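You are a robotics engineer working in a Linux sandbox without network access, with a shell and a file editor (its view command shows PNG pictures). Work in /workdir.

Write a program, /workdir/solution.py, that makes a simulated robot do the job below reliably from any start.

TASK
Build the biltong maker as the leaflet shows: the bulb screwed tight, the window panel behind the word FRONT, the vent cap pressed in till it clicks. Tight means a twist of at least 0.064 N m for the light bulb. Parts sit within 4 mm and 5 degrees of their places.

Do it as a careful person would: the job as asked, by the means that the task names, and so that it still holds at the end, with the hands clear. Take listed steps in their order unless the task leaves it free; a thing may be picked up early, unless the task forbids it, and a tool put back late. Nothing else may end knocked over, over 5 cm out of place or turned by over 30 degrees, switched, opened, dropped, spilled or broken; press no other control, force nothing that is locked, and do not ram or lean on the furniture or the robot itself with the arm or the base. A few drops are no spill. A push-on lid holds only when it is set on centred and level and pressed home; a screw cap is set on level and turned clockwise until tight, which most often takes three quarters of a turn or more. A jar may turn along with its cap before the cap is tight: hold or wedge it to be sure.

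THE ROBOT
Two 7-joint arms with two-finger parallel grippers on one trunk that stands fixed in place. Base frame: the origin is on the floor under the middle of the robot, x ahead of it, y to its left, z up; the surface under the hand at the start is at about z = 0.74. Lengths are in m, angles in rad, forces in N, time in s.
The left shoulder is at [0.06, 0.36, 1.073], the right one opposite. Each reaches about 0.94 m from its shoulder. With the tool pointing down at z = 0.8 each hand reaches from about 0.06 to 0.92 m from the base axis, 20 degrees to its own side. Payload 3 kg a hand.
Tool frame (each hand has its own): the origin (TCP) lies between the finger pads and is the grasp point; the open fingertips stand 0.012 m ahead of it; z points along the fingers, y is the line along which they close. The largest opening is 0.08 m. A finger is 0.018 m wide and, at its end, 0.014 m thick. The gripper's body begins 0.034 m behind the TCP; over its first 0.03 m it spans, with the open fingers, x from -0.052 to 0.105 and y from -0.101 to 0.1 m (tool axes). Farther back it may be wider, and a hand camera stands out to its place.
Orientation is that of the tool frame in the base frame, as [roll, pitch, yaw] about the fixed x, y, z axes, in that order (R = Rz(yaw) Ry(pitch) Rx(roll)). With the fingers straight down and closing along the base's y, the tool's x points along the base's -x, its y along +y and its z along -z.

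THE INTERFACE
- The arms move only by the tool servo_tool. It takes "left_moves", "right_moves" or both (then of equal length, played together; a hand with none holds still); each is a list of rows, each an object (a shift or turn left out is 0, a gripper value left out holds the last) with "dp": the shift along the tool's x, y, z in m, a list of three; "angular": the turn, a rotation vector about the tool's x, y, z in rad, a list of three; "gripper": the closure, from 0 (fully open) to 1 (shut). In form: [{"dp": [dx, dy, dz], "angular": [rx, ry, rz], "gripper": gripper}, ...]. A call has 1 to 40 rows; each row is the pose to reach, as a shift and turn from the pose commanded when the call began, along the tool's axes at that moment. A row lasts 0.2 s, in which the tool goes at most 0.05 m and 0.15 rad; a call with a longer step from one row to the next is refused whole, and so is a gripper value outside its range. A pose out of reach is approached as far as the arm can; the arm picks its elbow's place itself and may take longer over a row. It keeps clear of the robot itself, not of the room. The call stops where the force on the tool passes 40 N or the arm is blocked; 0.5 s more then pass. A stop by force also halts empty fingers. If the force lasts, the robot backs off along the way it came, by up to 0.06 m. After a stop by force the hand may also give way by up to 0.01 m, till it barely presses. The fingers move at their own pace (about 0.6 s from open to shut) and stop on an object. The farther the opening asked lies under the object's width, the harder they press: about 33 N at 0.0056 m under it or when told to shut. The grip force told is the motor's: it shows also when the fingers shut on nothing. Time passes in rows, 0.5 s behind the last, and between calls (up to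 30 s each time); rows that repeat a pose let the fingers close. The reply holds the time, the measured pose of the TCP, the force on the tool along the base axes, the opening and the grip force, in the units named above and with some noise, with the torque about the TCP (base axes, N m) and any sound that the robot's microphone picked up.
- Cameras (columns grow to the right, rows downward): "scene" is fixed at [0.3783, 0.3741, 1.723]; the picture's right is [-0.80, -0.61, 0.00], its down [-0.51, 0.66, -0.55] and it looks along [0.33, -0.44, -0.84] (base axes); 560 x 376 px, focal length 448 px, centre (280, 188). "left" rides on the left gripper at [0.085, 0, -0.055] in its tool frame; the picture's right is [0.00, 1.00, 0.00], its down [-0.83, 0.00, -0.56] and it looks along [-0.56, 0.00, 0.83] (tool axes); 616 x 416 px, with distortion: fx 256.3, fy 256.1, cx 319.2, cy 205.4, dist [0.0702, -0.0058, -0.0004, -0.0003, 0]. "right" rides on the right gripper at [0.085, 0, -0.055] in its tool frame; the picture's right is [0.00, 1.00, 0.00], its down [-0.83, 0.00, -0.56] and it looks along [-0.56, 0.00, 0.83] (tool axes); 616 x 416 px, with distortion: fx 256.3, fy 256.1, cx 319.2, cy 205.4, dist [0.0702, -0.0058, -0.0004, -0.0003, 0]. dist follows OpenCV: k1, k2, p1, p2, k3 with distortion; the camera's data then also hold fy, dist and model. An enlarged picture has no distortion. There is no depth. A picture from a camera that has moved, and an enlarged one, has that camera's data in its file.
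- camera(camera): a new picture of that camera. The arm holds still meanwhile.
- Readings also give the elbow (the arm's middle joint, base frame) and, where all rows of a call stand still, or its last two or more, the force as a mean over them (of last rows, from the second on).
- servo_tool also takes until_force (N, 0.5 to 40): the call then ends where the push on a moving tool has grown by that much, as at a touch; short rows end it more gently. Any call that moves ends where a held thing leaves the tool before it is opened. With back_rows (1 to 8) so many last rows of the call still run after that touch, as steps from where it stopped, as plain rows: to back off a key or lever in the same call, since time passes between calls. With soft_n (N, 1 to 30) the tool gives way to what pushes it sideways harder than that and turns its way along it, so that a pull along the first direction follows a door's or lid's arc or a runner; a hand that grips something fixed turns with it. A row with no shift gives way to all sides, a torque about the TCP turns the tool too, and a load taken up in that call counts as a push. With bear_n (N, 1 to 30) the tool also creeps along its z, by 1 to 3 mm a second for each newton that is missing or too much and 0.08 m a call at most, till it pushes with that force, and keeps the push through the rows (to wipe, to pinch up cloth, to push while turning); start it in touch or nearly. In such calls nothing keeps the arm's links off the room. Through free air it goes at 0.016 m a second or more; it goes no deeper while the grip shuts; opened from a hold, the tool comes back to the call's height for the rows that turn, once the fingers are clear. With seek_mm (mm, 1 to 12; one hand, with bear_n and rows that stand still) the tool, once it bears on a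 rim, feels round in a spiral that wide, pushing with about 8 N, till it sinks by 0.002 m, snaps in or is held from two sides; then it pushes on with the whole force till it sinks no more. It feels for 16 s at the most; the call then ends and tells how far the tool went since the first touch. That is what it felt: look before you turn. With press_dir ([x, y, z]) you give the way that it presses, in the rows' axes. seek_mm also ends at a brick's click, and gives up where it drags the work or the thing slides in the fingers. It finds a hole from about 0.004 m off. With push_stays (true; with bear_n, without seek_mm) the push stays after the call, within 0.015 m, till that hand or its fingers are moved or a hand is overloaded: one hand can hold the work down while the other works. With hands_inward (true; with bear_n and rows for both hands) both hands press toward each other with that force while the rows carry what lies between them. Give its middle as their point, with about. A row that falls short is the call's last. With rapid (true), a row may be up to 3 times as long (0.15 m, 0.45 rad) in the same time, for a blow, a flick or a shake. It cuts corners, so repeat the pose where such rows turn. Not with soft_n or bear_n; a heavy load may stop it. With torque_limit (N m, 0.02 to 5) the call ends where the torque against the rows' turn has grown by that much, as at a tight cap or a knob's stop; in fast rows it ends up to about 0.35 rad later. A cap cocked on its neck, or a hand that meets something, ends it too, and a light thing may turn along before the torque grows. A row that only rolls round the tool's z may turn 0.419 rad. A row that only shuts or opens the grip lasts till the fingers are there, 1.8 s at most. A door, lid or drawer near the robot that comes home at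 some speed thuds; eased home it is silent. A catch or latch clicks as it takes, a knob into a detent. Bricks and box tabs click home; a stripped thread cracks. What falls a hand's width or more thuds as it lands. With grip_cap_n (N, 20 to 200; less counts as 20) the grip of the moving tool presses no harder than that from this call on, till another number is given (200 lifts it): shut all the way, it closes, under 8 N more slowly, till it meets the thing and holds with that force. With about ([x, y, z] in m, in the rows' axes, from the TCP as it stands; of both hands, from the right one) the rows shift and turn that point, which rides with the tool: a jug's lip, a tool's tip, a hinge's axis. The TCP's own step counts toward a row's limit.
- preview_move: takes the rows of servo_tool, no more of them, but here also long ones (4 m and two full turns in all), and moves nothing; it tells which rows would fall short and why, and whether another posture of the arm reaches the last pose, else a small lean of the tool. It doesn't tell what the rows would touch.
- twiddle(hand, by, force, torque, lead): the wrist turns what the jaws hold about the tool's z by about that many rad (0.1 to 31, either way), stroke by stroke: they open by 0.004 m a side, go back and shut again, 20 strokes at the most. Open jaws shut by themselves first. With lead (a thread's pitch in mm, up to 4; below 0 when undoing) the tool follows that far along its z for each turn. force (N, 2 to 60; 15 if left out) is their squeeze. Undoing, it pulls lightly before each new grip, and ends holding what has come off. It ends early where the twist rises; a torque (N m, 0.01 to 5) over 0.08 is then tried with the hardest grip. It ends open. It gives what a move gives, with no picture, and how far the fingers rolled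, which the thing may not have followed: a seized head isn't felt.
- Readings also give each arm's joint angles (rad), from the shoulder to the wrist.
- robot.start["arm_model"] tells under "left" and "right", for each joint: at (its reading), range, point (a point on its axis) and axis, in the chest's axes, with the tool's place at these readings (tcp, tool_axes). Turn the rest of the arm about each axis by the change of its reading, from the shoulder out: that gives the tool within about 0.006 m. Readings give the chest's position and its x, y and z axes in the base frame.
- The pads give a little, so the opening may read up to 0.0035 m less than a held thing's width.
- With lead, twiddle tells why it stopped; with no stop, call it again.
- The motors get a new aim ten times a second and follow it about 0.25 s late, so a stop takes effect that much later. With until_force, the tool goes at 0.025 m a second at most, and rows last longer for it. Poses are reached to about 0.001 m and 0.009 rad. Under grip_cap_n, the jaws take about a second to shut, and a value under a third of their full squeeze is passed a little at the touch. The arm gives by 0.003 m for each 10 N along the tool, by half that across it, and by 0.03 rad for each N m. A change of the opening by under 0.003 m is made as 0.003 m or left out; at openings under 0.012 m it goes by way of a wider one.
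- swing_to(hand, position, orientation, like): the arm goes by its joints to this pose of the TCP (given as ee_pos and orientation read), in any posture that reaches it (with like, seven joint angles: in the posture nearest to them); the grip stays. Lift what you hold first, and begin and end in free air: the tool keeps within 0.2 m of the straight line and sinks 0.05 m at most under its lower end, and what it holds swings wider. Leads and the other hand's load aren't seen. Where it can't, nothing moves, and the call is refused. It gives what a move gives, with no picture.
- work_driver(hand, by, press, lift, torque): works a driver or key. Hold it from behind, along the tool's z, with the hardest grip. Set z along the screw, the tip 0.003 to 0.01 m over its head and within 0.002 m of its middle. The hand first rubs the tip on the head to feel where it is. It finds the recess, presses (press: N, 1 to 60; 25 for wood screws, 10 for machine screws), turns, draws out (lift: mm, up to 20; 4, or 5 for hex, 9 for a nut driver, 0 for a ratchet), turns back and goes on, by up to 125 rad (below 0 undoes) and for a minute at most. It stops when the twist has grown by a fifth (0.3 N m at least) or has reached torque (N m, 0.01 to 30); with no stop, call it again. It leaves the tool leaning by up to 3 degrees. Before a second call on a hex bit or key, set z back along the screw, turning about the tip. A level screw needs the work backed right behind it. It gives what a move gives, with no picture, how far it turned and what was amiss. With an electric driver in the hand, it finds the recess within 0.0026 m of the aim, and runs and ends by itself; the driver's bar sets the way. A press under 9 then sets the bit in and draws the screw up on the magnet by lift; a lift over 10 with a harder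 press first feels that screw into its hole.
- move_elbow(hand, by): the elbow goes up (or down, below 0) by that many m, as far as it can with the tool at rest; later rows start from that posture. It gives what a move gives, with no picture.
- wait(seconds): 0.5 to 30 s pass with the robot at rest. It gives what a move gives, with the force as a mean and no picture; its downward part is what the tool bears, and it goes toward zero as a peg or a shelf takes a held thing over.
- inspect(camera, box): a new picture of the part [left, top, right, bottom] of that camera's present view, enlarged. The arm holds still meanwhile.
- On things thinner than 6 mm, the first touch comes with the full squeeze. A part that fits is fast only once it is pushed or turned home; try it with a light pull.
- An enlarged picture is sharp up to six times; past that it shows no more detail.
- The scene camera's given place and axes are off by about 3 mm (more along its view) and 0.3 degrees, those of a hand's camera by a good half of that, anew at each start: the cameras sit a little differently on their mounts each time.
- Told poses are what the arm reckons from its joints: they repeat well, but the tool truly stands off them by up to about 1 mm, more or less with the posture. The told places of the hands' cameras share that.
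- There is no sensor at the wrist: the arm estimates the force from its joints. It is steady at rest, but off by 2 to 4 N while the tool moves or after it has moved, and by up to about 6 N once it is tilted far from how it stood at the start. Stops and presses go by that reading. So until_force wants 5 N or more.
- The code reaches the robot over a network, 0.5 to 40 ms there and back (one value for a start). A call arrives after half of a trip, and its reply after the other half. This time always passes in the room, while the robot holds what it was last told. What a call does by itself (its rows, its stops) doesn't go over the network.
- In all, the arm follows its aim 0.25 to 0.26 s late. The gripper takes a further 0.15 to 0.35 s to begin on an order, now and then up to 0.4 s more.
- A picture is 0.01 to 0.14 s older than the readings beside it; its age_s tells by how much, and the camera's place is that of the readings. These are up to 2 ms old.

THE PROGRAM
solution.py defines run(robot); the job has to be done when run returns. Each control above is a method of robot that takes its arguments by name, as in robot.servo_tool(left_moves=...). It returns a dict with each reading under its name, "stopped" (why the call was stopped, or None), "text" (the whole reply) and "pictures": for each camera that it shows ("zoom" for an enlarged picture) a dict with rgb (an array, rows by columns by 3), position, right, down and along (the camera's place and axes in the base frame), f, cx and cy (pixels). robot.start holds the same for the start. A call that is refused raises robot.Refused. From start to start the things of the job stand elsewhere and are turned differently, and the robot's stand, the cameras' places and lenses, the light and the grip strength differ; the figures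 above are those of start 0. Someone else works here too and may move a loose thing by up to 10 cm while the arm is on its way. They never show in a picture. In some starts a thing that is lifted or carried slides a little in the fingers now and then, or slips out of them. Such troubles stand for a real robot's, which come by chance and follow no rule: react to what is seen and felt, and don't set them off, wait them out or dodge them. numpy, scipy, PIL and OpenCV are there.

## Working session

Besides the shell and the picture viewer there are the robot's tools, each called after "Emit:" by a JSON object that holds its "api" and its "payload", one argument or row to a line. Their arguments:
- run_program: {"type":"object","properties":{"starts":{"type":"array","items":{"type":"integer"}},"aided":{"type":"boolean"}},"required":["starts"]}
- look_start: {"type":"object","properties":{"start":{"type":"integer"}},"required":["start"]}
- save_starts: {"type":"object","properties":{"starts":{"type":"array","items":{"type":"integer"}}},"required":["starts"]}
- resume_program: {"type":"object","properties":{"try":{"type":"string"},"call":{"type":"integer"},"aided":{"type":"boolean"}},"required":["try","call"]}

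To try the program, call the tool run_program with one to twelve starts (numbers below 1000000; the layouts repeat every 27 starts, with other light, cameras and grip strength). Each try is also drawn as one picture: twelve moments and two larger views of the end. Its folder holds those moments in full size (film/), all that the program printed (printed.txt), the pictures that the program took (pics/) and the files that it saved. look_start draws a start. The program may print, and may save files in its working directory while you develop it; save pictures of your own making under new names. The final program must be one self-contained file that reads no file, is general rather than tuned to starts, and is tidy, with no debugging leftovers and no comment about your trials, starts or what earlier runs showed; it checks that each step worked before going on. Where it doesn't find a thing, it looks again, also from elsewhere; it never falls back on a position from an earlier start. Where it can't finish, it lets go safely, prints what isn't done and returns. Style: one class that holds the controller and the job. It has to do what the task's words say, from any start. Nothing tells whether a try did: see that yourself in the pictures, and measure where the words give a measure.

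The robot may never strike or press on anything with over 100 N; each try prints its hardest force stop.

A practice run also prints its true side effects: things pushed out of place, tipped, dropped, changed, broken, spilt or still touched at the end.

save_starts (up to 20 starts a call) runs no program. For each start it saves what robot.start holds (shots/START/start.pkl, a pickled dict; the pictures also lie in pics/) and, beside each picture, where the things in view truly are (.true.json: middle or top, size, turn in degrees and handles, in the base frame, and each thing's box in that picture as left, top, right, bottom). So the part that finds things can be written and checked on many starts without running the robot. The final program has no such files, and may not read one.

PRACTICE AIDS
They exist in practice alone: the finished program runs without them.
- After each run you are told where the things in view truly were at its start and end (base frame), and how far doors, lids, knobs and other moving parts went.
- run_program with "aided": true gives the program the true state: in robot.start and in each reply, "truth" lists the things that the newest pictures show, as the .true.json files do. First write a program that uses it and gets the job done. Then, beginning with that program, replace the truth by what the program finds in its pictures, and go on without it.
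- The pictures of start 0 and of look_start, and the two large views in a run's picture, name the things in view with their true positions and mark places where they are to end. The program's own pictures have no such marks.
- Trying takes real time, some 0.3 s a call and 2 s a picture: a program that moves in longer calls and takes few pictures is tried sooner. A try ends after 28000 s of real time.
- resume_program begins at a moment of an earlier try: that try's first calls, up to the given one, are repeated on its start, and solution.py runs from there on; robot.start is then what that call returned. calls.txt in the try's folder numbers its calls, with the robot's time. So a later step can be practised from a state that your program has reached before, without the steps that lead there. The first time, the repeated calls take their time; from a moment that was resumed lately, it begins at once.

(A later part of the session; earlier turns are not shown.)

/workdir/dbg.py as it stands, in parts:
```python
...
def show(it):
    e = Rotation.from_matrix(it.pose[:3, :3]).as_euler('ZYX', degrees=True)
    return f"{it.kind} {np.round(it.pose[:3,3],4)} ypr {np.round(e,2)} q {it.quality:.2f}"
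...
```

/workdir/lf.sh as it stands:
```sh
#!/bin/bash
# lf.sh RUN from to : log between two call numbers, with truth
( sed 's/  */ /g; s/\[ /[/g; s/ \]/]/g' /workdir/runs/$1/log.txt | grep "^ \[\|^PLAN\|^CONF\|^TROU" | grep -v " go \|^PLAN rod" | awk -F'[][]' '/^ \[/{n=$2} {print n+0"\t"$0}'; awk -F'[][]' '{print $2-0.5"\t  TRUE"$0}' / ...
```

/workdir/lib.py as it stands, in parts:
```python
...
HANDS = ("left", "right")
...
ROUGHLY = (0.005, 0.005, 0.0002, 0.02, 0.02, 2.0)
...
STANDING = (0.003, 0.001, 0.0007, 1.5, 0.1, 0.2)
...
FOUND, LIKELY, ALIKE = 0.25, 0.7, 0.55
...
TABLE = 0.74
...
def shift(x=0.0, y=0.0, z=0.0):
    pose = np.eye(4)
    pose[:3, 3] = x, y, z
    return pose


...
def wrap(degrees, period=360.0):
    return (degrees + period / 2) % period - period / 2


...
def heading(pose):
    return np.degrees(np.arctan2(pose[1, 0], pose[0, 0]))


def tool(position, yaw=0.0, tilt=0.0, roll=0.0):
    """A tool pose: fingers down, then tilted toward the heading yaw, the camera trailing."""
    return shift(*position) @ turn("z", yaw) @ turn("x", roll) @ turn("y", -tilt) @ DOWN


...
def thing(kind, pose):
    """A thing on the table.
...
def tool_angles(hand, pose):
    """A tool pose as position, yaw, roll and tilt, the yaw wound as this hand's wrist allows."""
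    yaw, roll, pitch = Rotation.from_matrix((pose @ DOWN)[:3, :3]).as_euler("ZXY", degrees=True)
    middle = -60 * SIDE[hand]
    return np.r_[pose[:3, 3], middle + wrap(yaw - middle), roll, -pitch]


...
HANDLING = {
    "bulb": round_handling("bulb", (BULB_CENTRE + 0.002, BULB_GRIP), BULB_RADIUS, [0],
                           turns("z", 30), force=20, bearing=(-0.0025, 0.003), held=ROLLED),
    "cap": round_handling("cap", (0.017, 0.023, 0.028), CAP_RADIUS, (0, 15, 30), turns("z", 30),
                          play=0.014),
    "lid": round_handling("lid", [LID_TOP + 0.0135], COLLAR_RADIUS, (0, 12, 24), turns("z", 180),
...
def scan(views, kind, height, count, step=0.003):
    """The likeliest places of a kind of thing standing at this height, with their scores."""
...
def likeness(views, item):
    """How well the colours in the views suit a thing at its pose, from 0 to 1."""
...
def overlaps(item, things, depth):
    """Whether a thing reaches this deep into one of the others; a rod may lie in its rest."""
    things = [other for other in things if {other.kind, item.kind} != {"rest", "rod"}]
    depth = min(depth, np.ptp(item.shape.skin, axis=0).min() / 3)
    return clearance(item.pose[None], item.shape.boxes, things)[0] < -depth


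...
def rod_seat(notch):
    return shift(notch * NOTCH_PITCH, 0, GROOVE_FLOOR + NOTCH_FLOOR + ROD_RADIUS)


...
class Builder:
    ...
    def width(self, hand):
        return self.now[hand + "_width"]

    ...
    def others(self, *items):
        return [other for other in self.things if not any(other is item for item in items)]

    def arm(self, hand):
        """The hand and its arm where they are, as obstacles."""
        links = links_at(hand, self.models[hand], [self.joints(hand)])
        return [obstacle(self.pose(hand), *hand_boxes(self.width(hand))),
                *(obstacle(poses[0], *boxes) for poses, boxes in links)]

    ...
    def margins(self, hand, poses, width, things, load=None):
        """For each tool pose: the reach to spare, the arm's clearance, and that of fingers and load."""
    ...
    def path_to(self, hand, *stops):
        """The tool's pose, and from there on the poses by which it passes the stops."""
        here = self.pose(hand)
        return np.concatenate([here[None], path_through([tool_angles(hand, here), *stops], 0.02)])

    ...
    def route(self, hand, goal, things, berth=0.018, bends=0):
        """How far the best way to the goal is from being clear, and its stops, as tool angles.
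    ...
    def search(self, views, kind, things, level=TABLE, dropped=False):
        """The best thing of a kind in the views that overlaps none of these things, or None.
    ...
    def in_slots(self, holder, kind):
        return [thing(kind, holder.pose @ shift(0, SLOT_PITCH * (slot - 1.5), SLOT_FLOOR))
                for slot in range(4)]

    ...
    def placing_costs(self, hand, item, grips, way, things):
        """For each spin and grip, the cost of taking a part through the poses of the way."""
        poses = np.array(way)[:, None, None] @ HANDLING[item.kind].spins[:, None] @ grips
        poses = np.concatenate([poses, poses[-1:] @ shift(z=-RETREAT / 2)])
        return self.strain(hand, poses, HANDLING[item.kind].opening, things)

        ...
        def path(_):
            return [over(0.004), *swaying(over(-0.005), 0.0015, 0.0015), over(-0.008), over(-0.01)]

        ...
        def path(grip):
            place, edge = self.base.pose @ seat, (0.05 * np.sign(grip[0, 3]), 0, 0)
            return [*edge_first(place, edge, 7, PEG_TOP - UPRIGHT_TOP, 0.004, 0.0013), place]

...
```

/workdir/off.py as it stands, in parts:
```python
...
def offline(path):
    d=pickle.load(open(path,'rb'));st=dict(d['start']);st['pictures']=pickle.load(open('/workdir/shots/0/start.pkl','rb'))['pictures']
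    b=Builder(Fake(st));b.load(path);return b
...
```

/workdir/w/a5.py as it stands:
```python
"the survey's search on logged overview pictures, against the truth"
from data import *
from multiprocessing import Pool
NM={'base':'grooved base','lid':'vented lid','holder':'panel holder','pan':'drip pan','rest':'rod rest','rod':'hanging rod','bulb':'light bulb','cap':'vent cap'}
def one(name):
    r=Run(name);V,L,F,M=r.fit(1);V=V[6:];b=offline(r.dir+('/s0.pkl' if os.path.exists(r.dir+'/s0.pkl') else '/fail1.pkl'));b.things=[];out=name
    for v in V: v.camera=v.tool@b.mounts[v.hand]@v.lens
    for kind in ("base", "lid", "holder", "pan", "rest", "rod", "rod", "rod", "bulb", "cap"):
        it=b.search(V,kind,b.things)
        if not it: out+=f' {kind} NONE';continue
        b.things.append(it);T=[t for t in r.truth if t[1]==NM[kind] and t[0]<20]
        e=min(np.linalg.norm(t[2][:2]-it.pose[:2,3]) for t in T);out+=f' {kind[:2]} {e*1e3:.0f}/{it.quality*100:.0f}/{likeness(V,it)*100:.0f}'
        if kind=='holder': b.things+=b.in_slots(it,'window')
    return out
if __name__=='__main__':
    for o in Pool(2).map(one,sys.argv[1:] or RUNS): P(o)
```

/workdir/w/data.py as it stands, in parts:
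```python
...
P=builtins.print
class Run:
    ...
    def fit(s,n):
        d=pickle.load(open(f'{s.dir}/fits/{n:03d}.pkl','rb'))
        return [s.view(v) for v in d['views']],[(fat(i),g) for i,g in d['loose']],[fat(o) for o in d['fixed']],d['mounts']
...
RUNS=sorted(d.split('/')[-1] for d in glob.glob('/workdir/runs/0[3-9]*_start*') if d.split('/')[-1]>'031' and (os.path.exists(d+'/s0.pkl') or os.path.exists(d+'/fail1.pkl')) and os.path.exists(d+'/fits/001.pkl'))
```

```bash
cd /workdir; W=150 ./lf.sh 041_start103 270 380; grep -n "TROUBLE" -A8 runs/041_start103/log.txt | grep -v "^--" | head -24 | cut -c1-140
```

```text
 [270] fit42 rod [0.6575 0.0308 0.9712] ypr [0.1 -0.03 -0.] q 0.60
 [270] fit42 base [0.6923 0.0306 0.7403] ypr [0.02 -0.01 0.01] q 0.41
 [270] fit42 gauze [0.6929 -0.0769 0.7522] ypr [0.05 -0. 0.14] q 0.55
 [270] fit42 gauze [0.6918 0.1383 0.7523] ypr [-179.98 0.02 -0.1] q 0.52
CONFIRM rod True [0.3 0.2 -0.1]mm [-0.01 -0.01 0.09]deg q 0.60
 [277] fit43 rod [0.5319 0.033 0.76] ypr [5.82 0. 0.] q 0.58
 [281] fit44 rod [0.5311 0.0329 0.76] ypr [5.59 0. 0.] q 0.56
 [282] GRIP rod w 0.0107 f 27.1
TROUBLE [283] the left hand finds no clear way
  TRUE[285] hanging rod [0.53, 0.034, 0.81] yaw -84.0 tilt 8
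 [293] fit45 rod [0.53 0.0333 0.81] ypr [5.65 0.25 -0.14] q 0.53
  TRUE[303] hanging rod [0.69, 0.03, 1.022] yaw 90.0 tilt 27
 [304] fit46 rod [0.6909 0.0305 1.0217] ypr [179.9 19.87 -0.11] q 0.57
 [304] fit46 base [0.6924 0.0307 0.7403] ypr [0.04 -0.01 0.01] q 0.50
 [304] fit46 gauze [0.6924 -0.0769 0.7522] ypr [0.11 -0.01 0.16] q 0.35
 [304] fit46 gauze [0.6926 0.1384 0.7523] ypr [-179.99 0.01 -0.1] q 0.53
 [304] SIGHT rod ok q 0.57 slid [0. -0.8 -0.4]mm [0.03 -0.14 -0.18]deg
 [310] servo_tool left: STOP=row 9 (left hand):  w F=[-1.0, 1.7, 1.8] w=0.0107 []
 [310] insert -> True [-0.1 0.6 -0.5]mm [-0.22 0.2 -0.01]deg
  TRUE[313] gauze panel [0.692, 0.134, 0.87] yaw 180.0 tilt 1
  TRUE[313] hanging rod [0.658, 0.032, 0.971] yaw -90.0 tilt 9
  TRUE[313] hanging rod [0.692, 0.032, 0.971] yaw 90.0 tilt 27
  TRUE[313] hanging rod [0.728, 0.033, 0.971] yaw -90.0 tilt 4
 [314] fit47 rod [0.6926 0.0312 0.971] ypr [179.95 20.22 -0.29] q 0.54
 [314] fit47 base [0.6923 0.0303 0.7403] ypr [0.07 -0.01 0.01] q 0.54
 [314] fit47 gauze [0.6928 -0.0772 0.7521] ypr [0.14 -0.01 0.02] q 0.45
 [314] fit47 gauze [0.6925 0.1381 0.7523] ypr [-179.94 0.01 0.46] q 0.53
CONFIRM rod True [-0.2 -0.9 -0.4]mm [-0.24 0.2 -0.1]deg q 0.54
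PLAN lid cost 0.20 right [0, 0, 33, 30, 0, 12] spin 0 cpu 0.3
 [320] fit48 lid [0.7425 -0.2429 0.7401] ypr [-88.6 -0. 0.] q 0.57
 [324] fit49 lid [0.7422 -0.2435 0.7401] ypr [-88.69 -0. 0.] q 0.50
 [325] GRIP lid w 0.0536 f 26.7
 [327] servo_tool LOST row 4 (right hand): the held thing left the tool; the commanded pose is now the measured one 0 []
TROUBLE [327] the lid slipped out of the fingers
 [338] SEARCH 1 lid
 [338] follow_up True lid [0.743 -0.2449 0.7397] ypr [-89.1 -0.23 0.11] q 0.50
PLAN lid cost 0.20 right [0, 0, 33, 30, 0, 12] spin 0 cpu 0.2
 [341] fit50 lid [0.7424 -0.2434 0.7397] ypr [-88.96 -0.22 0.11] q 0.56
 [345] fit51 lid [0.7426 -0.2437 0.7397] ypr [-88.81 -0.22 0.11] q 0.52
 [346] GRIP lid w 0.0536 f 27.2
 [348] servo_tool LOST row 14 (right hand): the held thing left the tool; the commanded pose is now the measured one 1 ['heard: thud']
TROUBLE [348] the lid slipped out of the fingers
 [359] SEARCH 2 lid
 [359] follow_up True lid [0.7419 -0.2451 0.74] ypr [-90.28 -0.12 0.12] q 0.52
PLAN lid cost 0.20 right [0, 0, 33, 30, 0, 12] spin 0 cpu 0.3
 [362] fit52 lid [0.7416 -0.2444 0.7399] ypr [-90.24 -0.12 0.12] q 0.56
 [366] fit53 lid [0.7413 -0.2439 0.74] ypr [-90.08 -0.12 0.12] q 0.53
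 [367] GRIP lid w 0.0536 f 27.0
  TRUE[377] vented lid [0.692, 0.031, 1.046] yaw 90.0 tilt 0
 [380] fit54 lid [0.6924 0.0306 1.0277] ypr [-0.13 -0.48 0.17] q 0.57
 [380] fit54 base [0.6921 0.0308 0.7403] ypr [-0.01 -0.01 0.01] q 0.28
 [380] fit54 gauze [0.6927 -0.0769 0.7523] ypr [-0.03 -0.01 -0.39] q 0.54
 [380] fit54 window [0.6244 0.0307 0.752] ypr [-89.98 0.01 0.02] q 0.44
 [380] fit54 gauze [0.6917 0.1386 0.7522] ypr [179.93 0.02 0.61] q 0.62
 [380] fit54 back [0.7598 0.0311 0.7521] ypr [-90.04 0.01 0.34] q 0.51
 [380] SIGHT lid ok q 0.57 slid [-0.1 0. -0.3]mm [-0.01 -0.18 -0.06]deg
235:TROUBLE [283] the left hand finds no clear way
236-  File "solution.py", line 2048, in hang_rod
237-    self.install(rod, seats, entry, path, self.anchors("gauze"), [(0, 30)], (0.001, 0, 0))
238-    ~~~~~~~~~~~~^^^^^^^^^^^^^^^^^^^^^^^^^^^^^^^^^^^^^^^^^^^^^^^^^^^^^^^^^^^^^^^^^^^^^^^^^^
239-  File "solution.py", line 1787, in install
240-    hand, spin = self.fetch(item, entry, path(np.eye(4)))
241-                 ~~~~~~~~~~^^^^^^^^^^^^^^^^^^^^^^^^^^^^^^
242-  File "solution.py", line 1740, in fetch
243-    self.travel(plan.hand, *course, course[-1] @ shift(z=-RETREAT))
283:TROUBLE [327] the lid slipped out of the fingers
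284-  File "solution.py", line 2065, in put_lid
285-    self.install(lid, [seat], entry, path, self.anchors(*PANELS), [(60, 5), (0, 10)],
286-    ~~~~~~~~~~~~^^^^^^^^^^^^^^^^^^^^^^^^^^^^^^^^^^^^^^^^^^^^^^^^^^^^^^^^^^^^^^^^^^^^^
287-                 (0.001, 0.001, 0))
288-                 ^^^^^^^^^^^^^^^^^^
289-  File "solution.py", line 1787, in install
290-    hand, spin = self.fetch(item, entry, path(np.eye(4)))
291-                 ~~~~~~~~~~^^^^^^^^^^^^^^^^^^^^^^^^^^^^^^
332:TROUBLE [348] the lid slipped out of the fingers
333-  File "solution.py", line 2065, in put_lid
334-    self.install(lid, [seat], entry, path, self.anchors(*PANELS), [(60, 5), (0, 10)],
335-    ~~~~~~~~~~~~^^^^^^^^^^^^^^^^^^^^^^^^^^^^^^^^^^^^^^^^^^^^^^^^^^^^^^^^^^^^^^^^^^^^^
336-                 (0.001, 0.001, 0))
337-                 ^^^^^^^^^^^^^^^^^^
```

```bash
cd /workdir; sed -n '208,218p' runs/041_start102/calls.txt | cut -c1-250; grep -n "\[21[0-9]\]" runs/041_start102/log.txt | cut -c1-330; grep -n "TROUBLE \[216" -A14 runs/041_start102/log.txt | grep -v "~~\|\^\^" | cut -c1-140; grep PLAN runs/041_start102/log.txt | grep gauze
```

```text
208 517.5 s servo_tool
209 519.8 s servo_tool
210 519.8 s inspect
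211 521.4 s servo_tool
212 522.6 s servo_tool
213 524.8 s servo_tool
214 530.1 s servo_tool
215 538.5 s servo_tool
216 541.1 s servo_tool
217 542.6 s servo_tool
218 542.6 s inspect
152:  [210] fit31 gauze [ 0.5421 -0.0015  0.8508] ypr [-109.9     0.3     0.57] q 0.56 moved [-0.2 -0.   0.3]mm [ 0.02  0.21 -0.04]deg
153:  [211] GRIP gauze w 0.02 f 23.4
154:  [214] t=530 go left [ 0.52  0.33  1.22  0.    0.   -0.  ] elbow y 0.35 sw 3 cpu 0.1
155:   [216] servo_tool LOST stopped in row 10 (right hand): the force on the tool passed its limit at 40 N (the readings are from after the stop); the commanded pose is now the measured one 0 []
156:TROUBLE [216] the gauze slipped out of the fingers
190:  [217] t=543 go left [ 0.6   0.27  1.23  0.    0.   -8.  ] elbow y 0.35 sw -1 cpu 0.0
156:TROUBLE [216] the gauze slipped out of the fingers
157-  File "solution.py", line 1940, in stand_gauze
158-    self.install(panel, [seat], entry, path, self.anchors("back", "window"),
160-                 [(60, 50), (0, 25)], (0, 0.001, 0))
162-  File "solution.py", line 1787, in install
163-    hand, spin = self.fetch(item, entry, path(np.eye(4)))
165-  File "solution.py", line 1740, in fetch
166-    self.travel(plan.hand, *course, course[-1] @ shift(z=-RETREAT))
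168-  File "solution.py", line 1227, in travel
169-    self.go(hand, course[0], things)
PLAN gauze cost 1.43 left [-45, 6, 219, 0, 0, 45] -> right [45, 5, 214, 180, 0, 0] spin 0 cpu 3.2
PLAN gauze cost 0.07 right [-18, 6, 214, 0, 0, 0] spin 0 cpu 0.3
PLAN gauze cost 0.07 right [-18, 6, 214, 0, 0, 0] spin 0 cpu 0.3
PLAN gauze cost 0.07 right [18, 6, 214, 0, 0, 0] spin 0 cpu 0.4
PLAN gauze cost 0.07 left [-18, 6, 214, 0, 0, 0] spin 0 cpu 0.4
```

```bash
cd /workdir; cat src/15_arm.py | sed -n '120,219p'
```

```text
    tip[:3, :3] = np.transpose(model["tool_axes"])
    return pose @ tip, np.array(points), np.array(axes)


def swivel_of(model, angles):
    """By how many degrees the elbow's axis is off level."""
    return np.degrees(np.arcsin(linkage(model, angles)[2][3, 2]))


def joint_rates(pose, points, axes):
    return np.vstack([np.cross(axes, pose[:3, 3] - points).T, axes.T])


def joints_for(model, angles, goal):
    """The joint angles for a nearby tool pose: the arm turns its joints as little as may be."""
    for _ in range(8):
        pose, points, axes = linkage(model, angles)
        rates = joint_rates(pose, points, axes)
        miss = np.r_[goal[:3, 3] - pose[:3, 3], untwist(goal @ inverse(pose))[3:]]
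        if np.abs(miss).max() < 0.001:
            break
        for _ in range(2):
            step = rates.T @ np.linalg.solve(rates @ rates.T + 1e-4 * np.eye(6), miss)
            allowed = np.clip(angles + step, *np.transpose(model["range"]))
            rates[:, allowed != angles + step] = 0
        angles = allowed
    return angles


def joints_round(model, angles, third):
    """Joint angles, a small step apart, that swing the elbow round till the third joint has this angle.

    The tool stays where it is. With that joint at zero, the elbow is on top.
    """
    goal, postures = linkage(model, angles)[0], [angles]
    low, high = np.transpose(model["range"])
    way = np.sign(third - angles[2])
    while len(postures) < 80 and way * (third - angles[2]) > 0.02:
        idle = np.linalg.svd(joint_rates(*linkage(model, angles)))[2][-1]
        step = 0.05 * way * idle * np.sign(idle[2])
        if abs(idle[2]) < 0.1 or (np.where(step > 0, high - angles, angles - low) < 3 * np.abs(step)).any():
            break
        angles = joints_for(model, angles + step, goal)
        postures.append(angles)
    return postures


def joints_along(model, angles, poses):
    """The joint angles as the tool moves on from the first pose, and by how much it falls short."""
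    postures, miss = [angles], 0
    for goal in poses[1:] @ inverse(poses[0]) @ linkage(model, angles)[0]:
        postures.append(joints_for(model, postures[-1], goal))
        error = untwist(inverse(goal) @ linkage(model, postures[-1])[0])
        miss = max(miss, np.linalg.norm(error * (1, 1, 1, 0.2, 0.2, 0.2)))
    return postures, miss


def links_at(hand, model, postures):
    places = []
    for angles in postures:
        pose, points, axes = linkage(model, angles)
        knuckle, up = apply(pose, (0, 0, -WRIST_TO_TCP)), np.cross(points[5] - points[3], axes[3])
        places.append((points[3], points[5], knuckle, up, pose[:3, 2]))
    return link_boxes(hand, *np.swapaxes(places, 0, 1))


def separation(poses, boxes, item):
    """How far boxes, carried by each of the poses, keep from a thing; negative when they overlap."""
    relative = inverse(item.pose) @ poses
    own = relative[:, :3, :3].transpose(0, 2, 1)
    fixed = np.broadcast_to(np.eye(3), own.shape)
    crossed = np.cross(own[:, :, None], fixed[:, None]).reshape(-1, 9, 3)
    crossed[np.linalg.norm(crossed, axis=-1) < 1e-4] = (0, 0, 1)
    axes = np.concatenate([fixed, own, unit(crossed)], 1).transpose(0, 2, 1)
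    turned = own @ axes
    theirs = item.shape.boxes
    apart = ((boxes.mean(1) @ turned + relative[:, None, :3, 3] @ axes)[:, :, None]
             - (theirs.mean(1) @ axes)[:, None])
    sizes = ((np.ptp(boxes, axis=1) @ np.abs(turned))[:, :, None]
             + (np.ptp(theirs, axis=1) @ np.abs(axes))[:, None]) / 2
    return (np.abs(apart) - sizes).max(-1).min((1, 2))


def clearance(poses, boxes, things):
    """How far boxes, carried by each of the poses, keep from all the things, up to 5 cm."""
    gaps = np.full(len(poses), 0.05)
    corners = boxes.reshape(-1, 3)
    middles = poses[:, :3] @ np.r_[(corners.min(0) + corners.max(0)) / 2, 1]
    for item in things:
        local, theirs = apply(inverse(item.pose), middles), item.shape.boxes.reshape(-1, 3)
        away = np.linalg.norm(local - np.clip(local, theirs.min(0), theirs.max(0)), axis=1)
        near = np.flatnonzero(away < np.linalg.norm(np.ptp(corners, axis=0)) / 2 + gaps)
        for first in range(0, len(near), 300):
            some = near[first:first + 300]
            gaps[some] = np.minimum(gaps[some], separation(poses[some], boxes, item))
    return gaps


def obstacle(pose, *boxes):
    return SimpleNamespace(kind="obstacle", pose=pose, shape=SimpleNamespace(boxes=np.array(boxes)))
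```

```bash
cd /workdir/w; cat data.py | head -40; export OMP_NUM_THREADS=1; python3 a5.py 041_start87 041_start90; grep holder ../runs/041_start87/truth.txt
```

```text
"all logged fits of a run, with their pictures"
import sys,pickle,glob,json,re
sys.path.insert(0,'/workdir')
from off import *
import viz
from PIL import Image
P=builtins.print
class Run:
    def __init__(s,name):
        s.dir='/workdir/runs/'+name;s.name=name;s.pics=sorted(glob.glob(s.dir+'/pics/*zoom.png'));s.cache={}
        s.log=open(s.dir+'/log.txt').read().split('\n');s.call={}
        for l in s.log:
            m=re.match(r'\s*\[(\d+)\] fit(\d+) ',l)
            if m: s.call[int(m[2])]=int(m[1])
        s.truth=[]
        for l in open(s.dir+'/truth.txt'):
            m=re.match(r'\[(\d+)\] (.*) (\[.*\]) yaw (\S+) tilt (\S+)',l);s.truth.append((int(m[1]),m[2],np.array(eval(m[3])),float(m[4]),float(m[5])))
    def view(s,v):
        if v['n'] not in s.cache:
            rgb=np.array(Image.open(s.pics[v['n']-1]).convert('RGB'));s.cache[v['n']]=cv2.GaussianBlur(rgb.astype(np.float32),(0,0),0.6)+8
        w=SimpleNamespace(**{'known':None,**v});w.maps={};w.light=s.cache[v['n']];w.hands=[fat(h) for h in v['hands']];return w
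    def fit(s,n):
        d=pickle.load(open(f'{s.dir}/fits/{n:03d}.pkl','rb'))
        return [s.view(v) for v in d['views']],[(fat(i),g) for i,g in d['loose']],[fat(o) for o in d['fixed']],d['mounts']
    def true(s,name,call):
        return [t for t in s.truth if t[1]==name and t[0]<=call][-1]
RUNS=sorted(d.split('/')[-1] for d in glob.glob('/workdir/runs/0[3-9]*_start*') if d.split('/')[-1]>'031' and (os.path.exists(d+'/s0.pkl') or os.path.exists(d+'/fail1.pkl')) and os.path.exists(d+'/fits/001.pkl'))
041_start87 ba 1/79/87 li 1/69/91 ho 1/69/65 pa 2/42/99 re 0/39/85 ro 3/43/98 ro 2/41/99 ro 3/39/99 bu 1/59/99 ca 1/56/99
041_start90 ba 1/77/90 li 1/70/88 ho 1/64/70 pa 2/61/99 re 1/44/84 ro 2/43/99 ro 2/41/99 ro 1/44/94 bu 1/57/96 ca 1/55/99
[10] panel holder [0.818, 0.357, 0.758] yaw -74.0 tilt 0
```

```bash
cd /workdir/w; export OMP_NUM_THREADS=1; cat > a6.py <<'E'
from data import *
def one(name):
    r=Run(name);V,L,F,M=r.fit(1);V=V[6:];b=offline(r.dir+('/s0.pkl' if os.path.exists(r.dir+'/s0.pkl') else '/fail1.pkl'));b.things=[];b.mounts={h:np.eye(4) for h in HANDS}
    for v in V: v.camera=v.tool@v.lens
    for kind in ("base","lid"): b.things.append(b.search(V,kind,b.things))
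    T=[t for t in r.truth if t[1]=='panel holder'][0];P(name,T[2:4])
    for score,pose in scan(V,'holder',TABLE,10):
        it=thing('holder',pose);ov=overlaps(it,b.things,0.012)
        fit(V,[(it,ROUGHLY)],b.things+b.in_slots(it,'window'),b.mounts)
        P(f'{score:.2f}',np.round(pose[:2,3],3),round(heading(pose)),'->',show(it),f'{likeness(V,it):.2f}',ov,overlaps(it,b.things,0.003))
for n in sys.argv[1:]: one(n)
E
python3 a6.py 041_start87
```

```text
041_start87 (array([0.818, 0.357, 0.758]), -74.0)
0.84 [ 0.9   -0.298] -90 -> holder [ 0.9034 -0.2943  0.74  ] ypr [-89.96  -0.     0.  ] q 0.14 0.80 True True
0.82 [ 0.9   -0.283] -90 -> holder [ 0.9004 -0.2863  0.74  ] ypr [-97.58   0.    -0.  ] q 0.29 0.79 True True
0.82 [ 0.888 -0.295] 84 -> holder [ 0.8822 -0.2964  0.74  ] ypr [82.38 -0.   -0.  ] q 0.27 0.74 True True
0.81 [0.804 0.362] 15 -> holder [0.8149 0.3625 0.74  ] ypr [15.99 -0.   -0.  ] q 0.47 0.69 False False
0.80 [0.816 0.365] 15 -> holder [0.8151 0.3626 0.74  ] ypr [15.97 -0.   -0.  ] q 0.48 0.69 False False
0.79 [0.774 0.377] -72 -> holder [0.7841 0.3865 0.74  ] ypr [-73.93   0.     0.  ] q 0.47 0.72 False False
0.79 [ 0.9   -0.259] -90 -> holder [ 0.9028 -0.2628  0.74  ] ypr [-97.34   0.     0.  ] q 0.25 0.72 True True
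0.78 [ 0.912 -0.295] 84 -> holder [ 0.8991 -0.2984  0.74  ] ypr [82.4 -0.  -0. ] q 0.26 0.82 True True
0.78 [ 0.891 -0.307] 84 -> holder [ 0.897  -0.3083  0.74  ] ypr [82.45 -0.    0.  ] q 0.29 0.76 True True
0.77 [0.792 0.359] 15 -> holder [0.7984 0.3568 0.74  ] ypr [16.19  0.   -0.  ] q 0.26 0.72 False False
```

```bash
cd /workdir/w; export OMP_NUM_THREADS=1; cat > a6.py <<'E'
from data import *
from multiprocessing import Pool
def one(name):
    r=Run(name);V,L,F,M=r.fit(1);V=V[6:];b=offline(r.dir+('/s0.pkl' if os.path.exists(r.dir+'/s0.pkl') else '/fail1.pkl'));b.things=[];cal=b.mounts;out=name
    T=[t for t in r.truth if t[1]=='panel holder']
    if not T: return name
    T=T[0]
    for mounts in ({h:np.eye(4) for h in HANDS},cal):
        b.mounts=mounts;b.things=[]
        for v in V: v.camera=v.tool@mounts[v.hand]@v.lens
        for kind in ("base","lid"): b.things.append(b.search(V,kind,b.things))
        good,bad=[(0,0)],[(0,0)]
        for score,pose in scan(V,'holder',TABLE,10):
            it=thing('holder',pose)
            if score<LIKELY or overlaps(it,b.things,0.012): continue
            fit(V,[(it,ROUGHLY)],b.things+b.in_slots(it,'window'),b.mounts)
            if overlaps(it,b.things,0.003): continue
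            ok=np.linalg.norm(it.pose[:2,3]-T[2][:2])<0.01 and abs(wrap(heading(it.pose)-T[3]-90,180))<4
            pan=b.in_slots(it,'window');q=[]
            for k,p in enumerate(pan):
                fit(V,[(p,STANDING)],[*b.things,it,*pan[:k],*pan[k+1:]],b.mounts);q.append(p.quality)
            (good if ok else bad).append((it.quality*likeness(V,it),np.mean(q)))
        g,bd=max(good),max(bad);out+=f' | {g[0]:.2f} {bd[0]:.2f} panels {g[1]:.2f} {max(x[1] for x in bad):.2f}'
    return out
for o in Pool(2).map(one,sys.argv[1:] or RUNS[-24:]): P(o)
E
time python3 a6.py
```

```text
037_start92 | 0.43 0.39 panels 0.39 0.35 | 0.44 0.38 panels 0.43 0.42
037_start93 | 0.40 0.27 panels 0.44 0.40 | 0.40 0.24 panels 0.44 0.38
038_start87 | 0.42 0.32 panels 0.44 0.38 | 0.44 0.33 panels 0.46 0.44
038_start90 | 0.38 0.24 panels 0.38 0.37 | 0.43 0.27 panels 0.44 0.39
038_start91 | 0.49 0.31 panels 0.45 0.38 | 0.46 0.27 panels 0.47 0.18
038_start93 | 0.41 0.26 panels 0.44 0.39 | 0.40 0.21 panels 0.44 0.36
038_start94 | 0.53 0.39 panels 0.41 0.42 | 0.51 0.34 panels 0.42 0.14
038_start95 | 0.53 0.34 panels 0.42 0.14 | 0.56 0.35 panels 0.43 0.16
038_start96 | 0.46 0.30 panels 0.38 0.32 | 0.43 0.31 panels 0.49 0.37
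038_start97 | 0.56 0.40 panels 0.44 0.18 | 0.60 0.42 panels 0.46 0.18
038_start98 | 0.57 0.35 panels 0.44 0.18 | 0.58 0.40 panels 0.44 0.17
038_start99 | 0.39 0.28 panels 0.43 0.36 | 0.39 0.32 panels 0.45 0.40
041_start100 | 0.60 0.34 panels 0.47 0.18 | 0.62 0.44 panels 0.49 0.15
041_start101 | 0.50 0.38 panels 0.41 0.38 | 0.55 0.42 panels 0.46 0.41
041_start102 | 0.45 0.28 panels 0.39 0.36 | 0.45 0.36 panels 0.44 0.39
041_start103 | 0.46 0.35 panels 0.38 0.31 | 0.50 0.37 panels 0.39 0.35
041_start104 | 0.45 0.35 panels 0.43 0.43 | 0.46 0.36 panels 0.43 0.36
041_start105 | 0.45 0.30 panels 0.43 0.35 | 0.46 0.32 panels 0.46 0.35
041_start87 | 0.36 0.34 panels 0.44 0.40 | 0.44 0.33 panels 0.46 0.42
041_start90 | 0.42 0.26 panels 0.42 0.37 | 0.45 0.37 panels 0.45 0.45
041_start91 | 0.49 0.33 panels 0.45 0.38 | 0.47 0.28 panels 0.47 0.21
041_start94 | 0.53 0.39 panels 0.41 0.41 | 0.51 0.37 panels 0.42 0.42
041_start95 | 0.54 0.39 panels 0.41 0.37 | 0.56 0.42 panels 0.43 0.37
041_start96 | 0.45 0.29 panels 0.38 0.35 | 0.43 0.30 panels 0.49 0.37
real	1m5.780s
user	2m4.038s
sys	0m1.231s
```

```bash
cd /workdir; grep -h "fit[0-9] holder" runs/03[5-9]*/log.txt runs/04*/log.txt | awk '{for(i=1;i<=NF;i++) if($i=="q") print $(i+1)}' | sort -n | uniq -c | tr '\n' ' '; echo; grep "fit[0-9] holder" runs/041_start87/log.txt | cut -c1-150
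```

```text
      1 0.18       1 0.50       5 0.56       4 0.57       1 0.58       1 0.59       2 0.60       5 0.61       2 0.62       6 0.63       1 0.65       1 0.66       1 0.67 
  [25] fit2 holder [0.7841 0.3887 0.74  ] ypr [-74.12   0.     0.  ] q 0.18 moved [-2.1  0.6 -0. ]mm [ 0.    0.   -0.19]deg
  [48] fit4 holder [0.8173 0.3563 0.7398] ypr [15.82 -0.    0.  ] q 0.63 moved [-0.1 -0.  -0.1]mm [ 0.   -0.   -0.06]deg
```

```bash
cd /workdir; cat off.py | head -50; cat w/sim.py | head -70; cat w/all.sh; sed -n 226,234p runs/041_start103/log.txt | cut -c1-160;  sed -n 244,268p runs/041_start103/log.txt | grep -v "~~\|\^\^" | cut -c1-160
```

```text
"offline helpers: a Builder on a kinematic fake robot"
import sys,pickle,os,glob
sys.path.insert(0,'/workdir')
src=open('/workdir/lib.py').read()+open('/workdir/dbg.py').read().replace("open('log.txt', 'w', buffering=1)","sys.stdout")
exec(compile(src,'sol','exec'),globals())
class Fake:
    Refused=ValueError
    def __init__(s,start):
        s.start=dict(start);s.now=dict(start);s.now['text']='';s.now['stopped']=None;s.paths=[]
    def T(s,h): return shift(*s.now[h+'_ee_pos'])@turn('xyz',np.degrees(s.now[h+'_orientation']))
    def put(s,h,T):
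        s.now[h+'_ee_pos']=T[:3,3].tolist();s.now[h+'_orientation']=Rotation.from_matrix(T[:3,:3]).as_euler('xyz').tolist()
    def servo_tool(s,left_moves=None,right_moves=None,**k):
        for h,rows in(('left',left_moves),('right',right_moves)):
            if not rows: continue
            assert len(rows)<=40
            A=s.T(h);prev=np.eye(4)
            for r in rows:
                D=twist(np.r_[r.get('dp',[0,0,0]),r.get('angular',[0,0,0])]);e=untwist(inverse(prev)@D);prev=D
                assert np.linalg.norm(e[:3])<=0.05 and np.linalg.norm(e[3:])<=0.15,e
                if 'gripper' in r: s.now[h+'_width']=0.08*(1-r['gripper'])
            s.put(h,A@D);s.now['t']+=0.2*len(rows)+0.5
        return dict(s.now)
def offline(path):
    d=pickle.load(open(path,'rb'));st=dict(d['start']);st['pictures']=pickle.load(open('/workdir/shots/0/start.pkl','rb'))['pictures']
    b=Builder(Fake(st));b.load(path);return b
def last(s): return sorted(glob.glob(f'/workdir/runs/*_start{s}'))[-1]
"runs the real steps on a kinematic robot with perfect vision"
from dry import world,plan_view
from off import *
import off,time
off.plan_view=plan_view
off.fit=lambda *a,**k:None
_B=Builder.__mro__[1]
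class Sim(_B):
    log=False
    def __init__(s,robot):
        super().__init__(robot);s.now['stopped']=None;s.calls=0;s.notes=[];s.swings=0;s.worst={};s.step=''
    def say(s,*a):
        if s.log: builtins.print('   ',*a)
    def watch(s,h,postures):
        things=s.others(s.held[h])+s.room+s.arm(OTHER[h])
        g=min(clearance(p,b,things).min() for p,b in links_at(h,s.models[h],postures))
        if g<s.worst.get(s.step,(1,))[0]:
            names=[t.kind for t in s.others(s.held[h])]+['table','room','stand','HAND','WRIST','ARM']
            L=links_at(h,s.models[h],postures);c=min((clearance(p,b,[t]).min(),n,ln) for t,n in zip(things,names) for (p,b),ln in zip(L,('wrist','arm')))
            who=sys._getframe(4).f_code.co_name
            s.worst[s.step]=(g,f'{h[0]}.{c[2]}-{c[1]}@{who}',s.calls)
            if g<0: s.say('TIGHT',round(g*1e3),s.worst[s.step][1],np.round(tool_angles(h,linkage(s.models[h],postures[-1])[0]),2),np.round(tool_angles(OTHER[h],s.pose(OTHER[h])),2))
    def call(s,name,**a):
        s.calls+=1;n=s.now=dict(s.now);n['stopped']=None;s.sounds.append('heard: snap')
        if name=='servo_tool':
            for h in HANDS:
                rows=a.get(h+'_moves')
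                if not rows: continue
                A=s.pose(h);P=[A];prev=np.eye(4)
                assert len(rows)<=40
                for r in rows:
                    D=twist(np.r_[r.get('dp',[0,0,0]),r.get('angular',[0,0,0])]);e=untwist(inverse(prev)@D);prev=D
                    assert np.linalg.norm(e[:3])<=0.05 and np.linalg.norm(e[3:])<=0.15,e
                    P.append(A@D)
                    if 'gripper' in r: n[h+'_width']=max(0.08*(1-r['gripper']),s.target if r['gripper']==1 else 0)
                m=s.models[h];Q=joints_along(m,s.joints(h),np.array(P))[0];s.watch(h,Q)
                T=linkage(m,Q[-1])[0]@inverse(linkage(m,Q[0])[0])@A
                err=untwist(inverse(P[-1])@T)
                if np.linalg.norm(err[:3])<.003 and np.linalg.norm(err[3:])<.02: T=P[-1]
                else: s.notes.append(f'short {s.step} {h} {mm(inverse(P[-1])@T)}')
                n[h+'_joint angles']=Q[-1].tolist();n[h+'_ee_pos']=T[:3,3].tolist();n[h+'_orientation']=Rotation.from_matrix(T[:3,:3]).as_euler('xyz').tolist()
                n['t']+=.2*len(rows)+.5
        elif name=='swing_to':
            h=a['hand'];s.swings+=1;s.watch(h,[np.array(a['like'])]);n[h+'_joint angles']=a['like'];n['t']+=1.5;s.say('swing',h,round(swivel_of(s.models[h],s.joints(h))))
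        elif name=='twiddle': n['stopped']='the twist at the wrist rose to the torque asked for'
        for h,i in s.held.items():
            if i: i.pose=s.pose(h)@inverse(i.pivot)
        return n
    def look(s,hand,*a,**k): s.calls+=1;return SimpleNamespace(camera=s.pose(hand)@CAMERA)
    def fit_held(s,hand,views,*anchors): s.refit(views,(s.held[hand],0),*anchors)
    def insert(s,*a): super().insert(*a);return True
    def refit(s,views,*loose,**k):
        for i,_ in loose: i.quality=.6;i.spread=np.zeros(6)
        return True
    def grasp(s,hand,item,grip,*a,**k):
        s.target=HANDLING[item.kind].width-.001;return super().grasp(hand,item,grip,*a,**k)
    def go(s,hand,goal,things):
        s.say('go',hand,np.round(tool_angles(hand,s.pose(hand)),2),'->',np.round(tool_angles(hand,goal),2));t=time.process_time()
        super().go(hand,goal,things);sw=swivel_of(s.models[hand],s.joints(hand));s.say('   sw',round(sw),np.round(s.joints(hand),2),'cpu',round(time.process_time()-t,1))
    def best_swing(s,hand,path,*a):
        r=super().best_swing(hand,path,*a)
        if r[0]>.003: s.say('  best_swing',hand,len(path),np.round(r[:2],3),np.round(s.joints(hand),2),'miss',round(joints_along(s.models[hand],r[2][-1],path)[1],3),np.round(tool_angles(hand,path[-1]),2))
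        return r
    def route(s,hand,goal,things,*a):
        r=super().route(hand,goal,things,*a)
        if r[0]>0 and a and a[1]>100: s.notes.append(f'lack {s.step} {r[0]*1e3:.0f}')
        if r[0]>0 and a and a[1]:
            path=s.path_to(hand,*r[1]);m=s.margins(hand,path,s.width(hand),things,s.held[hand])
            s.say('  route lack',round(r[0],3),np.round(r[1][1:-1],2).tolist(),*[np.round(v[::3]*1e3).astype(int) for v in m])
        return r
#!/bin/bash
cd /workdir/w
export OMP_NUM_THREADS=1 OPENBLAS_NUM_THREADS=1
echo ${@:-$(seq 0 26)} | tr ' ' '\n' | xargs -P2 -n1 python3 ${SIM:-sim.py} > all.txt 2>all_err.txt
sort -n all.txt | cut -c1-${W:-220}; grep Error all_err.txt | sort | uniq -c | head -5
==== r1
PLAN rod cost 0.56 left [-3, 0, 6, 90, -25, 0] spin 180 cpu 2.0
PLAN rod cost 0.56 left [-3, 0, 6, 90, -25, 0] spin 180 cpu 5.3
   route lack left 0.0007 [  0.66   0.03   1.03 -90.22   0.09  -0.52] -> [  0.5    0.03   0.83  95.73 -25.     0.  ]
  [275] t=728 go left [  0.5    0.03   0.83  95.73 -25.     0.  ] elbow y 0.10 sw 29 cpu 12.4
  [277] fit43 rod [0.5319 0.033  0.76  ] ypr [5.82 0.   0.  ] q 0.58 moved [ 2.8 -1.   0. ]mm [-0.    0.    0.09]deg
  [281] fit44 rod [0.5311 0.0329 0.76  ] ypr [5.59 0.   0.  ] q 0.56 moved [-0.8 -0.   0. ]mm [-0.    0.   -0.23]deg
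  [282] GRIP rod w 0.0107 f 27.1
   route lack left 0.0441 [  0.53   0.03   0.82  95.55 -24.79   0.13] -> [  0.69   0.03   1.03 -89.98  -4.99  -0.01]
  File "solution.py", line 1227, in travel
    self.go(hand, course[0], things)
  File "solution.py", line 2206, in go
    t = time.process_time(); super().go(hand, goal, things)

  [284] t=765 go right [ 0.6  -0.4   1.23  0.    0.   -8.  ] elbow y -0.36 sw -1 cpu 0.1
  [286] t=768 go right [ 0.62 -0.1   1.23  0.    0.   -8.  ] elbow y -0.27 sw -5 cpu 0.1
  [290] t=775 go right [ 0.47 -0.2   0.92 75.    0.   41.  ] elbow y -0.35 sw 2 cpu 0.1
  [292] t=777 go right [ 0.53 -0.21  0.92 90.    0.   41.  ] elbow y -0.32 sw -4 cpu 0.0
  [293] fit45 rod [0.53   0.0333 0.81  ] ypr [ 5.65  0.25 -0.14] q 0.53 moved [-0.8  0.6 -0.4]mm [-0.26  0.04  0.05]deg
PLAN rod cost 0.00 left [-2, -1, 6, 90, -25, 0] spin 180 cpu 2.1
PLAN rod cost 0.00 left [-2, -1, 6, 90, -25, 0] spin 180 cpu 5.4
   route lack left 0.001 [  0.53   0.03   0.82  95.55 -24.79   0.13] -> [  0.69   0.03   1.03 -90.14  -5.02   0.22]
  [298] t=831 go left [  0.69   0.03   1.03 -90.14  -5.02   0.22] elbow y 0.31 sw -27 cpu 17.1
  [302] t=838 go right [ 0.48 -0.09  1.13 30.    0.   41.  ] elbow y -0.34 sw -11 cpu 0.1
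  [304] fit46 rod [0.6909 0.0305 1.0217] ypr [179.9   19.87  -0.11] q 0.57 moved [ 0.5 -0.   0.7]mm [ 0.05 -0.03  0.22]deg
  [304] fit46 base [0.6924 0.0307 0.7403] ypr [ 0.04 -0.01  0.01] q 0.50 moved [ 0.1  0.1 -0. ]mm [ 0.   -0.    0.03]deg
  [304] fit46 gauze [ 0.6924 -0.0769  0.7522] ypr [ 0.11 -0.01  0.16] q 0.35 moved [-0.5  0.   0. ]mm [ 0.02 -0.01  0.05]deg
  [304] fit46 gauze [0.6926 0.1384 0.7523] ypr [-179.99    0.01   -0.1 ] q 0.53 moved [-0.8 -0.1 -0. ]mm [ 0.   -0.01 -0.01]deg
  [304] SIGHT rod ok q 0.57 slid [ 0.  -0.8 -0.4]mm [ 0.03 -0.14 -0.18]deg
   [310] servo_tool left: STOP=stopped in row 9 (left hand): the force on the tool changed by as much as w F=[-1.0, 1.7, 1.8] w=0.0107 []
  [310] insert -> True [-0.1  0.6 -0.5]mm [-0.22  0.2  -0.01]deg
```

```bash
cd /workdir; sed -n '1,118p' src/15_arm.py
```

```text
def tool_angles(hand, pose):
    """A tool pose as position, yaw, roll and tilt, the yaw wound as this hand's wrist allows."""
    yaw, roll, pitch = Rotation.from_matrix((pose @ DOWN)[:3, :3]).as_euler("ZXY", degrees=True)
    middle = -60 * SIDE[hand]
    return np.r_[pose[:3, 3], middle + wrap(yaw - middle), roll, -pitch]


def tool_poses(values):
    poses = np.tile(np.eye(4), (len(values), 1, 1))
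    poses[:, :3, :3] = Rotation.from_euler("ZXY", values[:, 3:] * (1, 1, -1), degrees=True).as_matrix()
    poses[:, :3, 3] = values[:, :3]
    return poses @ DOWN


def leg_length(start, end):
    """The length of a leg between two sets of tool angles, a turn of 2 degrees counting as 1 cm."""
    return max(np.linalg.norm(end[:3] - start[:3]), np.abs(end[3:] - start[3:]).sum() / 200)


def path_through(stops, step, ease=False):
    """Tool poses along straight legs, a step apart at most; with ease, each leg starts and ends slowly."""
    values = []
    for start, end in zip(stops[:-1], stops[1:]):
        steps = leg_length(start, end) / step
        share = np.linspace(0, 1, int(np.ceil(steps)) + 1)[1:]
        if ease:
            speed = np.minimum(1, np.arange(1, np.ceil(steps) + 3) / 3)
            speed = np.minimum(speed, speed[::-1])
            share = np.cumsum(speed) / speed.sum()
        values += list(start + share[:, None] * (end - start))
    return tool_poses(np.array(values or stops[-1:]))


def ways_between(start, end):
    """Plain ways between two sets of tool angles, over the top or round the front, shortest first."""
    ways = [[start, end]]
    for height, inward in product(np.arange(0.85, 1.33, 0.04), (1.2, 0.7, 0.62, 0.54, 0.47)):
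        rise = [np.r_[stop[:2], max(stop[2], height), stop[3:]] for stop in (start, end)]
        near = [np.r_[min(stop[0], inward), stop[1:]] for stop in rise]
        ways += [[start, near[0], end], [start, near[1], end], [start, *near, end],
                 [start, rise[0], *near, rise[1], end],
                 [start, rise[0], np.r_[near[0][:3], end[3:]], rise[1], end],
                 [start, rise[0], np.r_[near[1][:3], start[3:]], rise[1], end]]
    distinct = {}
    for way in ways:
        way = [way[0], *(b for a, b in zip(way, way[1:]) if leg_length(a, b) > 1e-6)]
        distinct[np.round(way, 3).tobytes()] = way
    return sorted(distinct.values(), key=lambda way: sum(map(leg_length, way, way[1:])) + 0.04 * len(way))


def bent(way, random):
    """A way whose stops have swerved a little; a way with few stops may get one more."""
    way = list(way)
    if len(way) < 3 or (len(way) < 5 and random.random() < 0.5):
        leg = random.integers(1, len(way))
        way.insert(leg, way[leg - 1] + random.random() * (way[leg] - way[leg - 1]))
    swerves = random.normal(size=(len(way) - 2, 6)) * (0.05, 0.07, 0.06, 20, 8, 10) * random.random()
    return [way[0], *(way[1:-1] + swerves), way[-1]]


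def angle_between(a, b):
    return np.degrees(np.arccos(np.clip(dot(a, b), -1, 1)))


def frames(origins, x_axes, z_axes):
    poses = np.tile(np.eye(4), (len(origins), 1, 1))
    x_axes = unit(x_axes - dot(x_axes, z_axes)[:, None] * z_axes)
    poses[:, :3] = np.stack([x_axes, np.cross(z_axes, x_axes), z_axes, origins], -1)
    return poses


def arm_links(hand, shoulder, poses):
    """For each tool pose, with the elbow up: the arm's reach to spare, and where its links are.

    The room left in the wrist joints counts as reach too, at two millimetres a degree.
    """
    pointing = poses[:, :3, 2]
    knuckle = poses[:, :3, 3] - WRIST_TO_TCP * pointing
    wrist, forearm = knuckle, unit(knuckle - shoulder - (0, 0, UPPER_ARM))
    for _ in range(4):
        outward = knuckle - wrist + FOREARM * forearm
        outward = unit(outward - dot(outward, pointing)[:, None] * pointing)
        wrist = knuckle - WRIST_OFFSET * outward
        span = np.linalg.norm(wrist - shoulder, axis=1)
        along = unit(wrist - shoulder)
        up = unit((0, 0, 1) - along[:, 2:] * along)
        lift = np.arccos(np.clip((UPPER_ARM ** 2 + span ** 2 - FOREARM ** 2) / (2 * UPPER_ARM * span), -1, 1))
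        elbow = shoulder + UPPER_ARM * (np.cos(lift)[:, None] * along + np.sin(lift)[:, None] * up)
        slope = -FOREARM_BEND - np.arcsin(UPPER_ARM * np.sin(lift) / FOREARM)
        forearm = np.cos(slope)[:, None] * along + np.sin(slope)[:, None] * up
    bend = np.degrees(np.arctan2(dot(forearm, outward), dot(forearm, pointing)))
    swivel = angle_between(np.cross(outward, pointing), np.cross(up, along))
    roll = np.degrees(np.arctan2(dot(outward, poses[:, :3, 1]), -dot(outward, poses[:, :3, 0])))
    roll = wrap(roll * SIDE[hand] - (ROLL_INWARD - ROLL_OUTWARD) / 2)
    room = np.minimum.reduce([bend + 9, 170 - bend, 110 - swivel,
                              (ROLL_INWARD + ROLL_OUTWARD) / 2 - 8 - np.abs(roll)])
    spare = np.minimum.reduce([UPPER_ARM + FOREARM - span, span - 0.28, room / 500])
    return spare, link_boxes(hand, elbow, wrist, knuckle, up, pointing)


def link_boxes(hand, elbow, wrist, knuckle, up, pointing):
    """The wrist and the forearm, each as its poses and its boxes; both bulge to the inner side."""
    bulge = np.array([-0.06, 0.125]) * SIDE[hand]
    wrist_boxes = [box((-0.1, 0.05), 0.06, (-0.085, 0.055)), box((-0.145, -0.035), bulge, 0.055)]
    arm_boxes = [box(0.06, bulge, (-FOREARM, 0)), box(0.06, 0.115, (-FOREARM - 0.06, 0.07 - FOREARM))]
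    return [(frames(knuckle, knuckle - wrist, pointing), np.array(wrist_boxes)),
            (frames(wrist, up, unit(wrist - elbow)), np.array(arm_boxes))]


def linkage(model, angles):
    """At these joint angles: the tool's pose, a point on each joint's axis, and those axes."""
    pose, points, axes = model["chest"], [], []
    for point, axis, angle in zip(model["point"], model["axis"], angles - model["at"]):
        points.append(apply(pose, point))
        axes.append(pose[:3, :3] @ axis)
        pose = pose @ about(point, twist(np.r_[0, 0, 0, np.multiply(axis, angle)]))
```

```bash
cd /workdir/w; export OMP_NUM_THREADS=1; cat > d1.py <<'E'
from data import *
b=offline('/workdir/runs/041_start103/fail1.pkl');h='left';rod=b.held[h]
seat=rod_seat(0);way=[b.base.pose@seat@shift(z=0.05),b.base.pose@seat]
P(np.round(b.placing_costs(h,rod,rod.pivot[None],way,b.others(rod)).ravel(),2))
for sp in HANDLING['rod'].spins[:2]:
    goal=way[0]@sp@rod.pivot;things=b.others(rod)+b.arm('right')
    P(np.round(tool_angles(h,goal),2))
    lack,w=b.route(h,goal,things,0.018,0);P(lack,np.round(w,2));path=b.path_to(h,*w)
    for m in b.margins(h,path,b.width(h),things,rod): P(np.round(m*1e3).astype(int))
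E
python3 d1.py
```

```text
[428.97 304.97 215.56 429.45 417.45   0.29 207.96 473.91 219.05   0.  ]
[  0.69   0.03   1.03  90.01 -25.01   0.01]
0.0005877097767963881 [[  0.53   0.03   0.82  95.55 -24.79   0.13]
 [  0.47   0.03   1.01  95.55 -24.79   0.13]
 [  0.69   0.03   1.03  90.01 -25.01   0.01]]
[ 51  52  53  47  41  35  30  25  20  16  12   9   4  -1  -6 -11 -16 -21 -26 -31 -35 -40 -45 -46]
[12 18 23 28 34 39 44 47 47 47 46 45 37 28 29 44 50 50 50 43 50 50 48 41]
[46 50 50 50 50 50 50 50 50 50 50 50 50 50 50 50 40 28 23 21 17 18 28 29]
[  0.69   0.03   1.03 -89.98 -24.99  -0.01]
0.04448591706885634 [[  0.53   0.03   0.82  95.55 -24.79   0.13]
 [  0.47   0.03   1.13 -89.98 -24.99  -0.01]
 [  0.69   0.03   1.03 -89.98 -24.99  -0.01]]
[ 51  47  44  40  31  20   7 -10 -32 -31  15  17  21  26  31  36  41  46  52  57  63  69  75  81  87  93  99 105 111 116 122 128 134 140 145 151 156 161 167 172 177 175 168 161 155 148 142 135 126
 116 106  95  84  73  61  49  37  25  12  -1 -15]
[12 15 16 16 17 18 20 22 24 27 30 33 37 41 45 50 50 50 50 50 50 50 50 50 50 50 50 50 50 50 50 50 50 50 50 50 50 50 50 48 45 50 50 50 50 50 50 50 50 50 50 50 50 50 50 50 50 50 43 41 41]
[46 49 50 50 50 50 50 50 50 46 42 38 34 30 27 25 22 20 19 18 18 17 18 19 20 22 23 26 28 31 35 39 44 49 50 50 50 50 50 50 50 50 50 46 43 42 43 43 43 44 50 50 50 50 50 50 50 50 45 37 29]
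```

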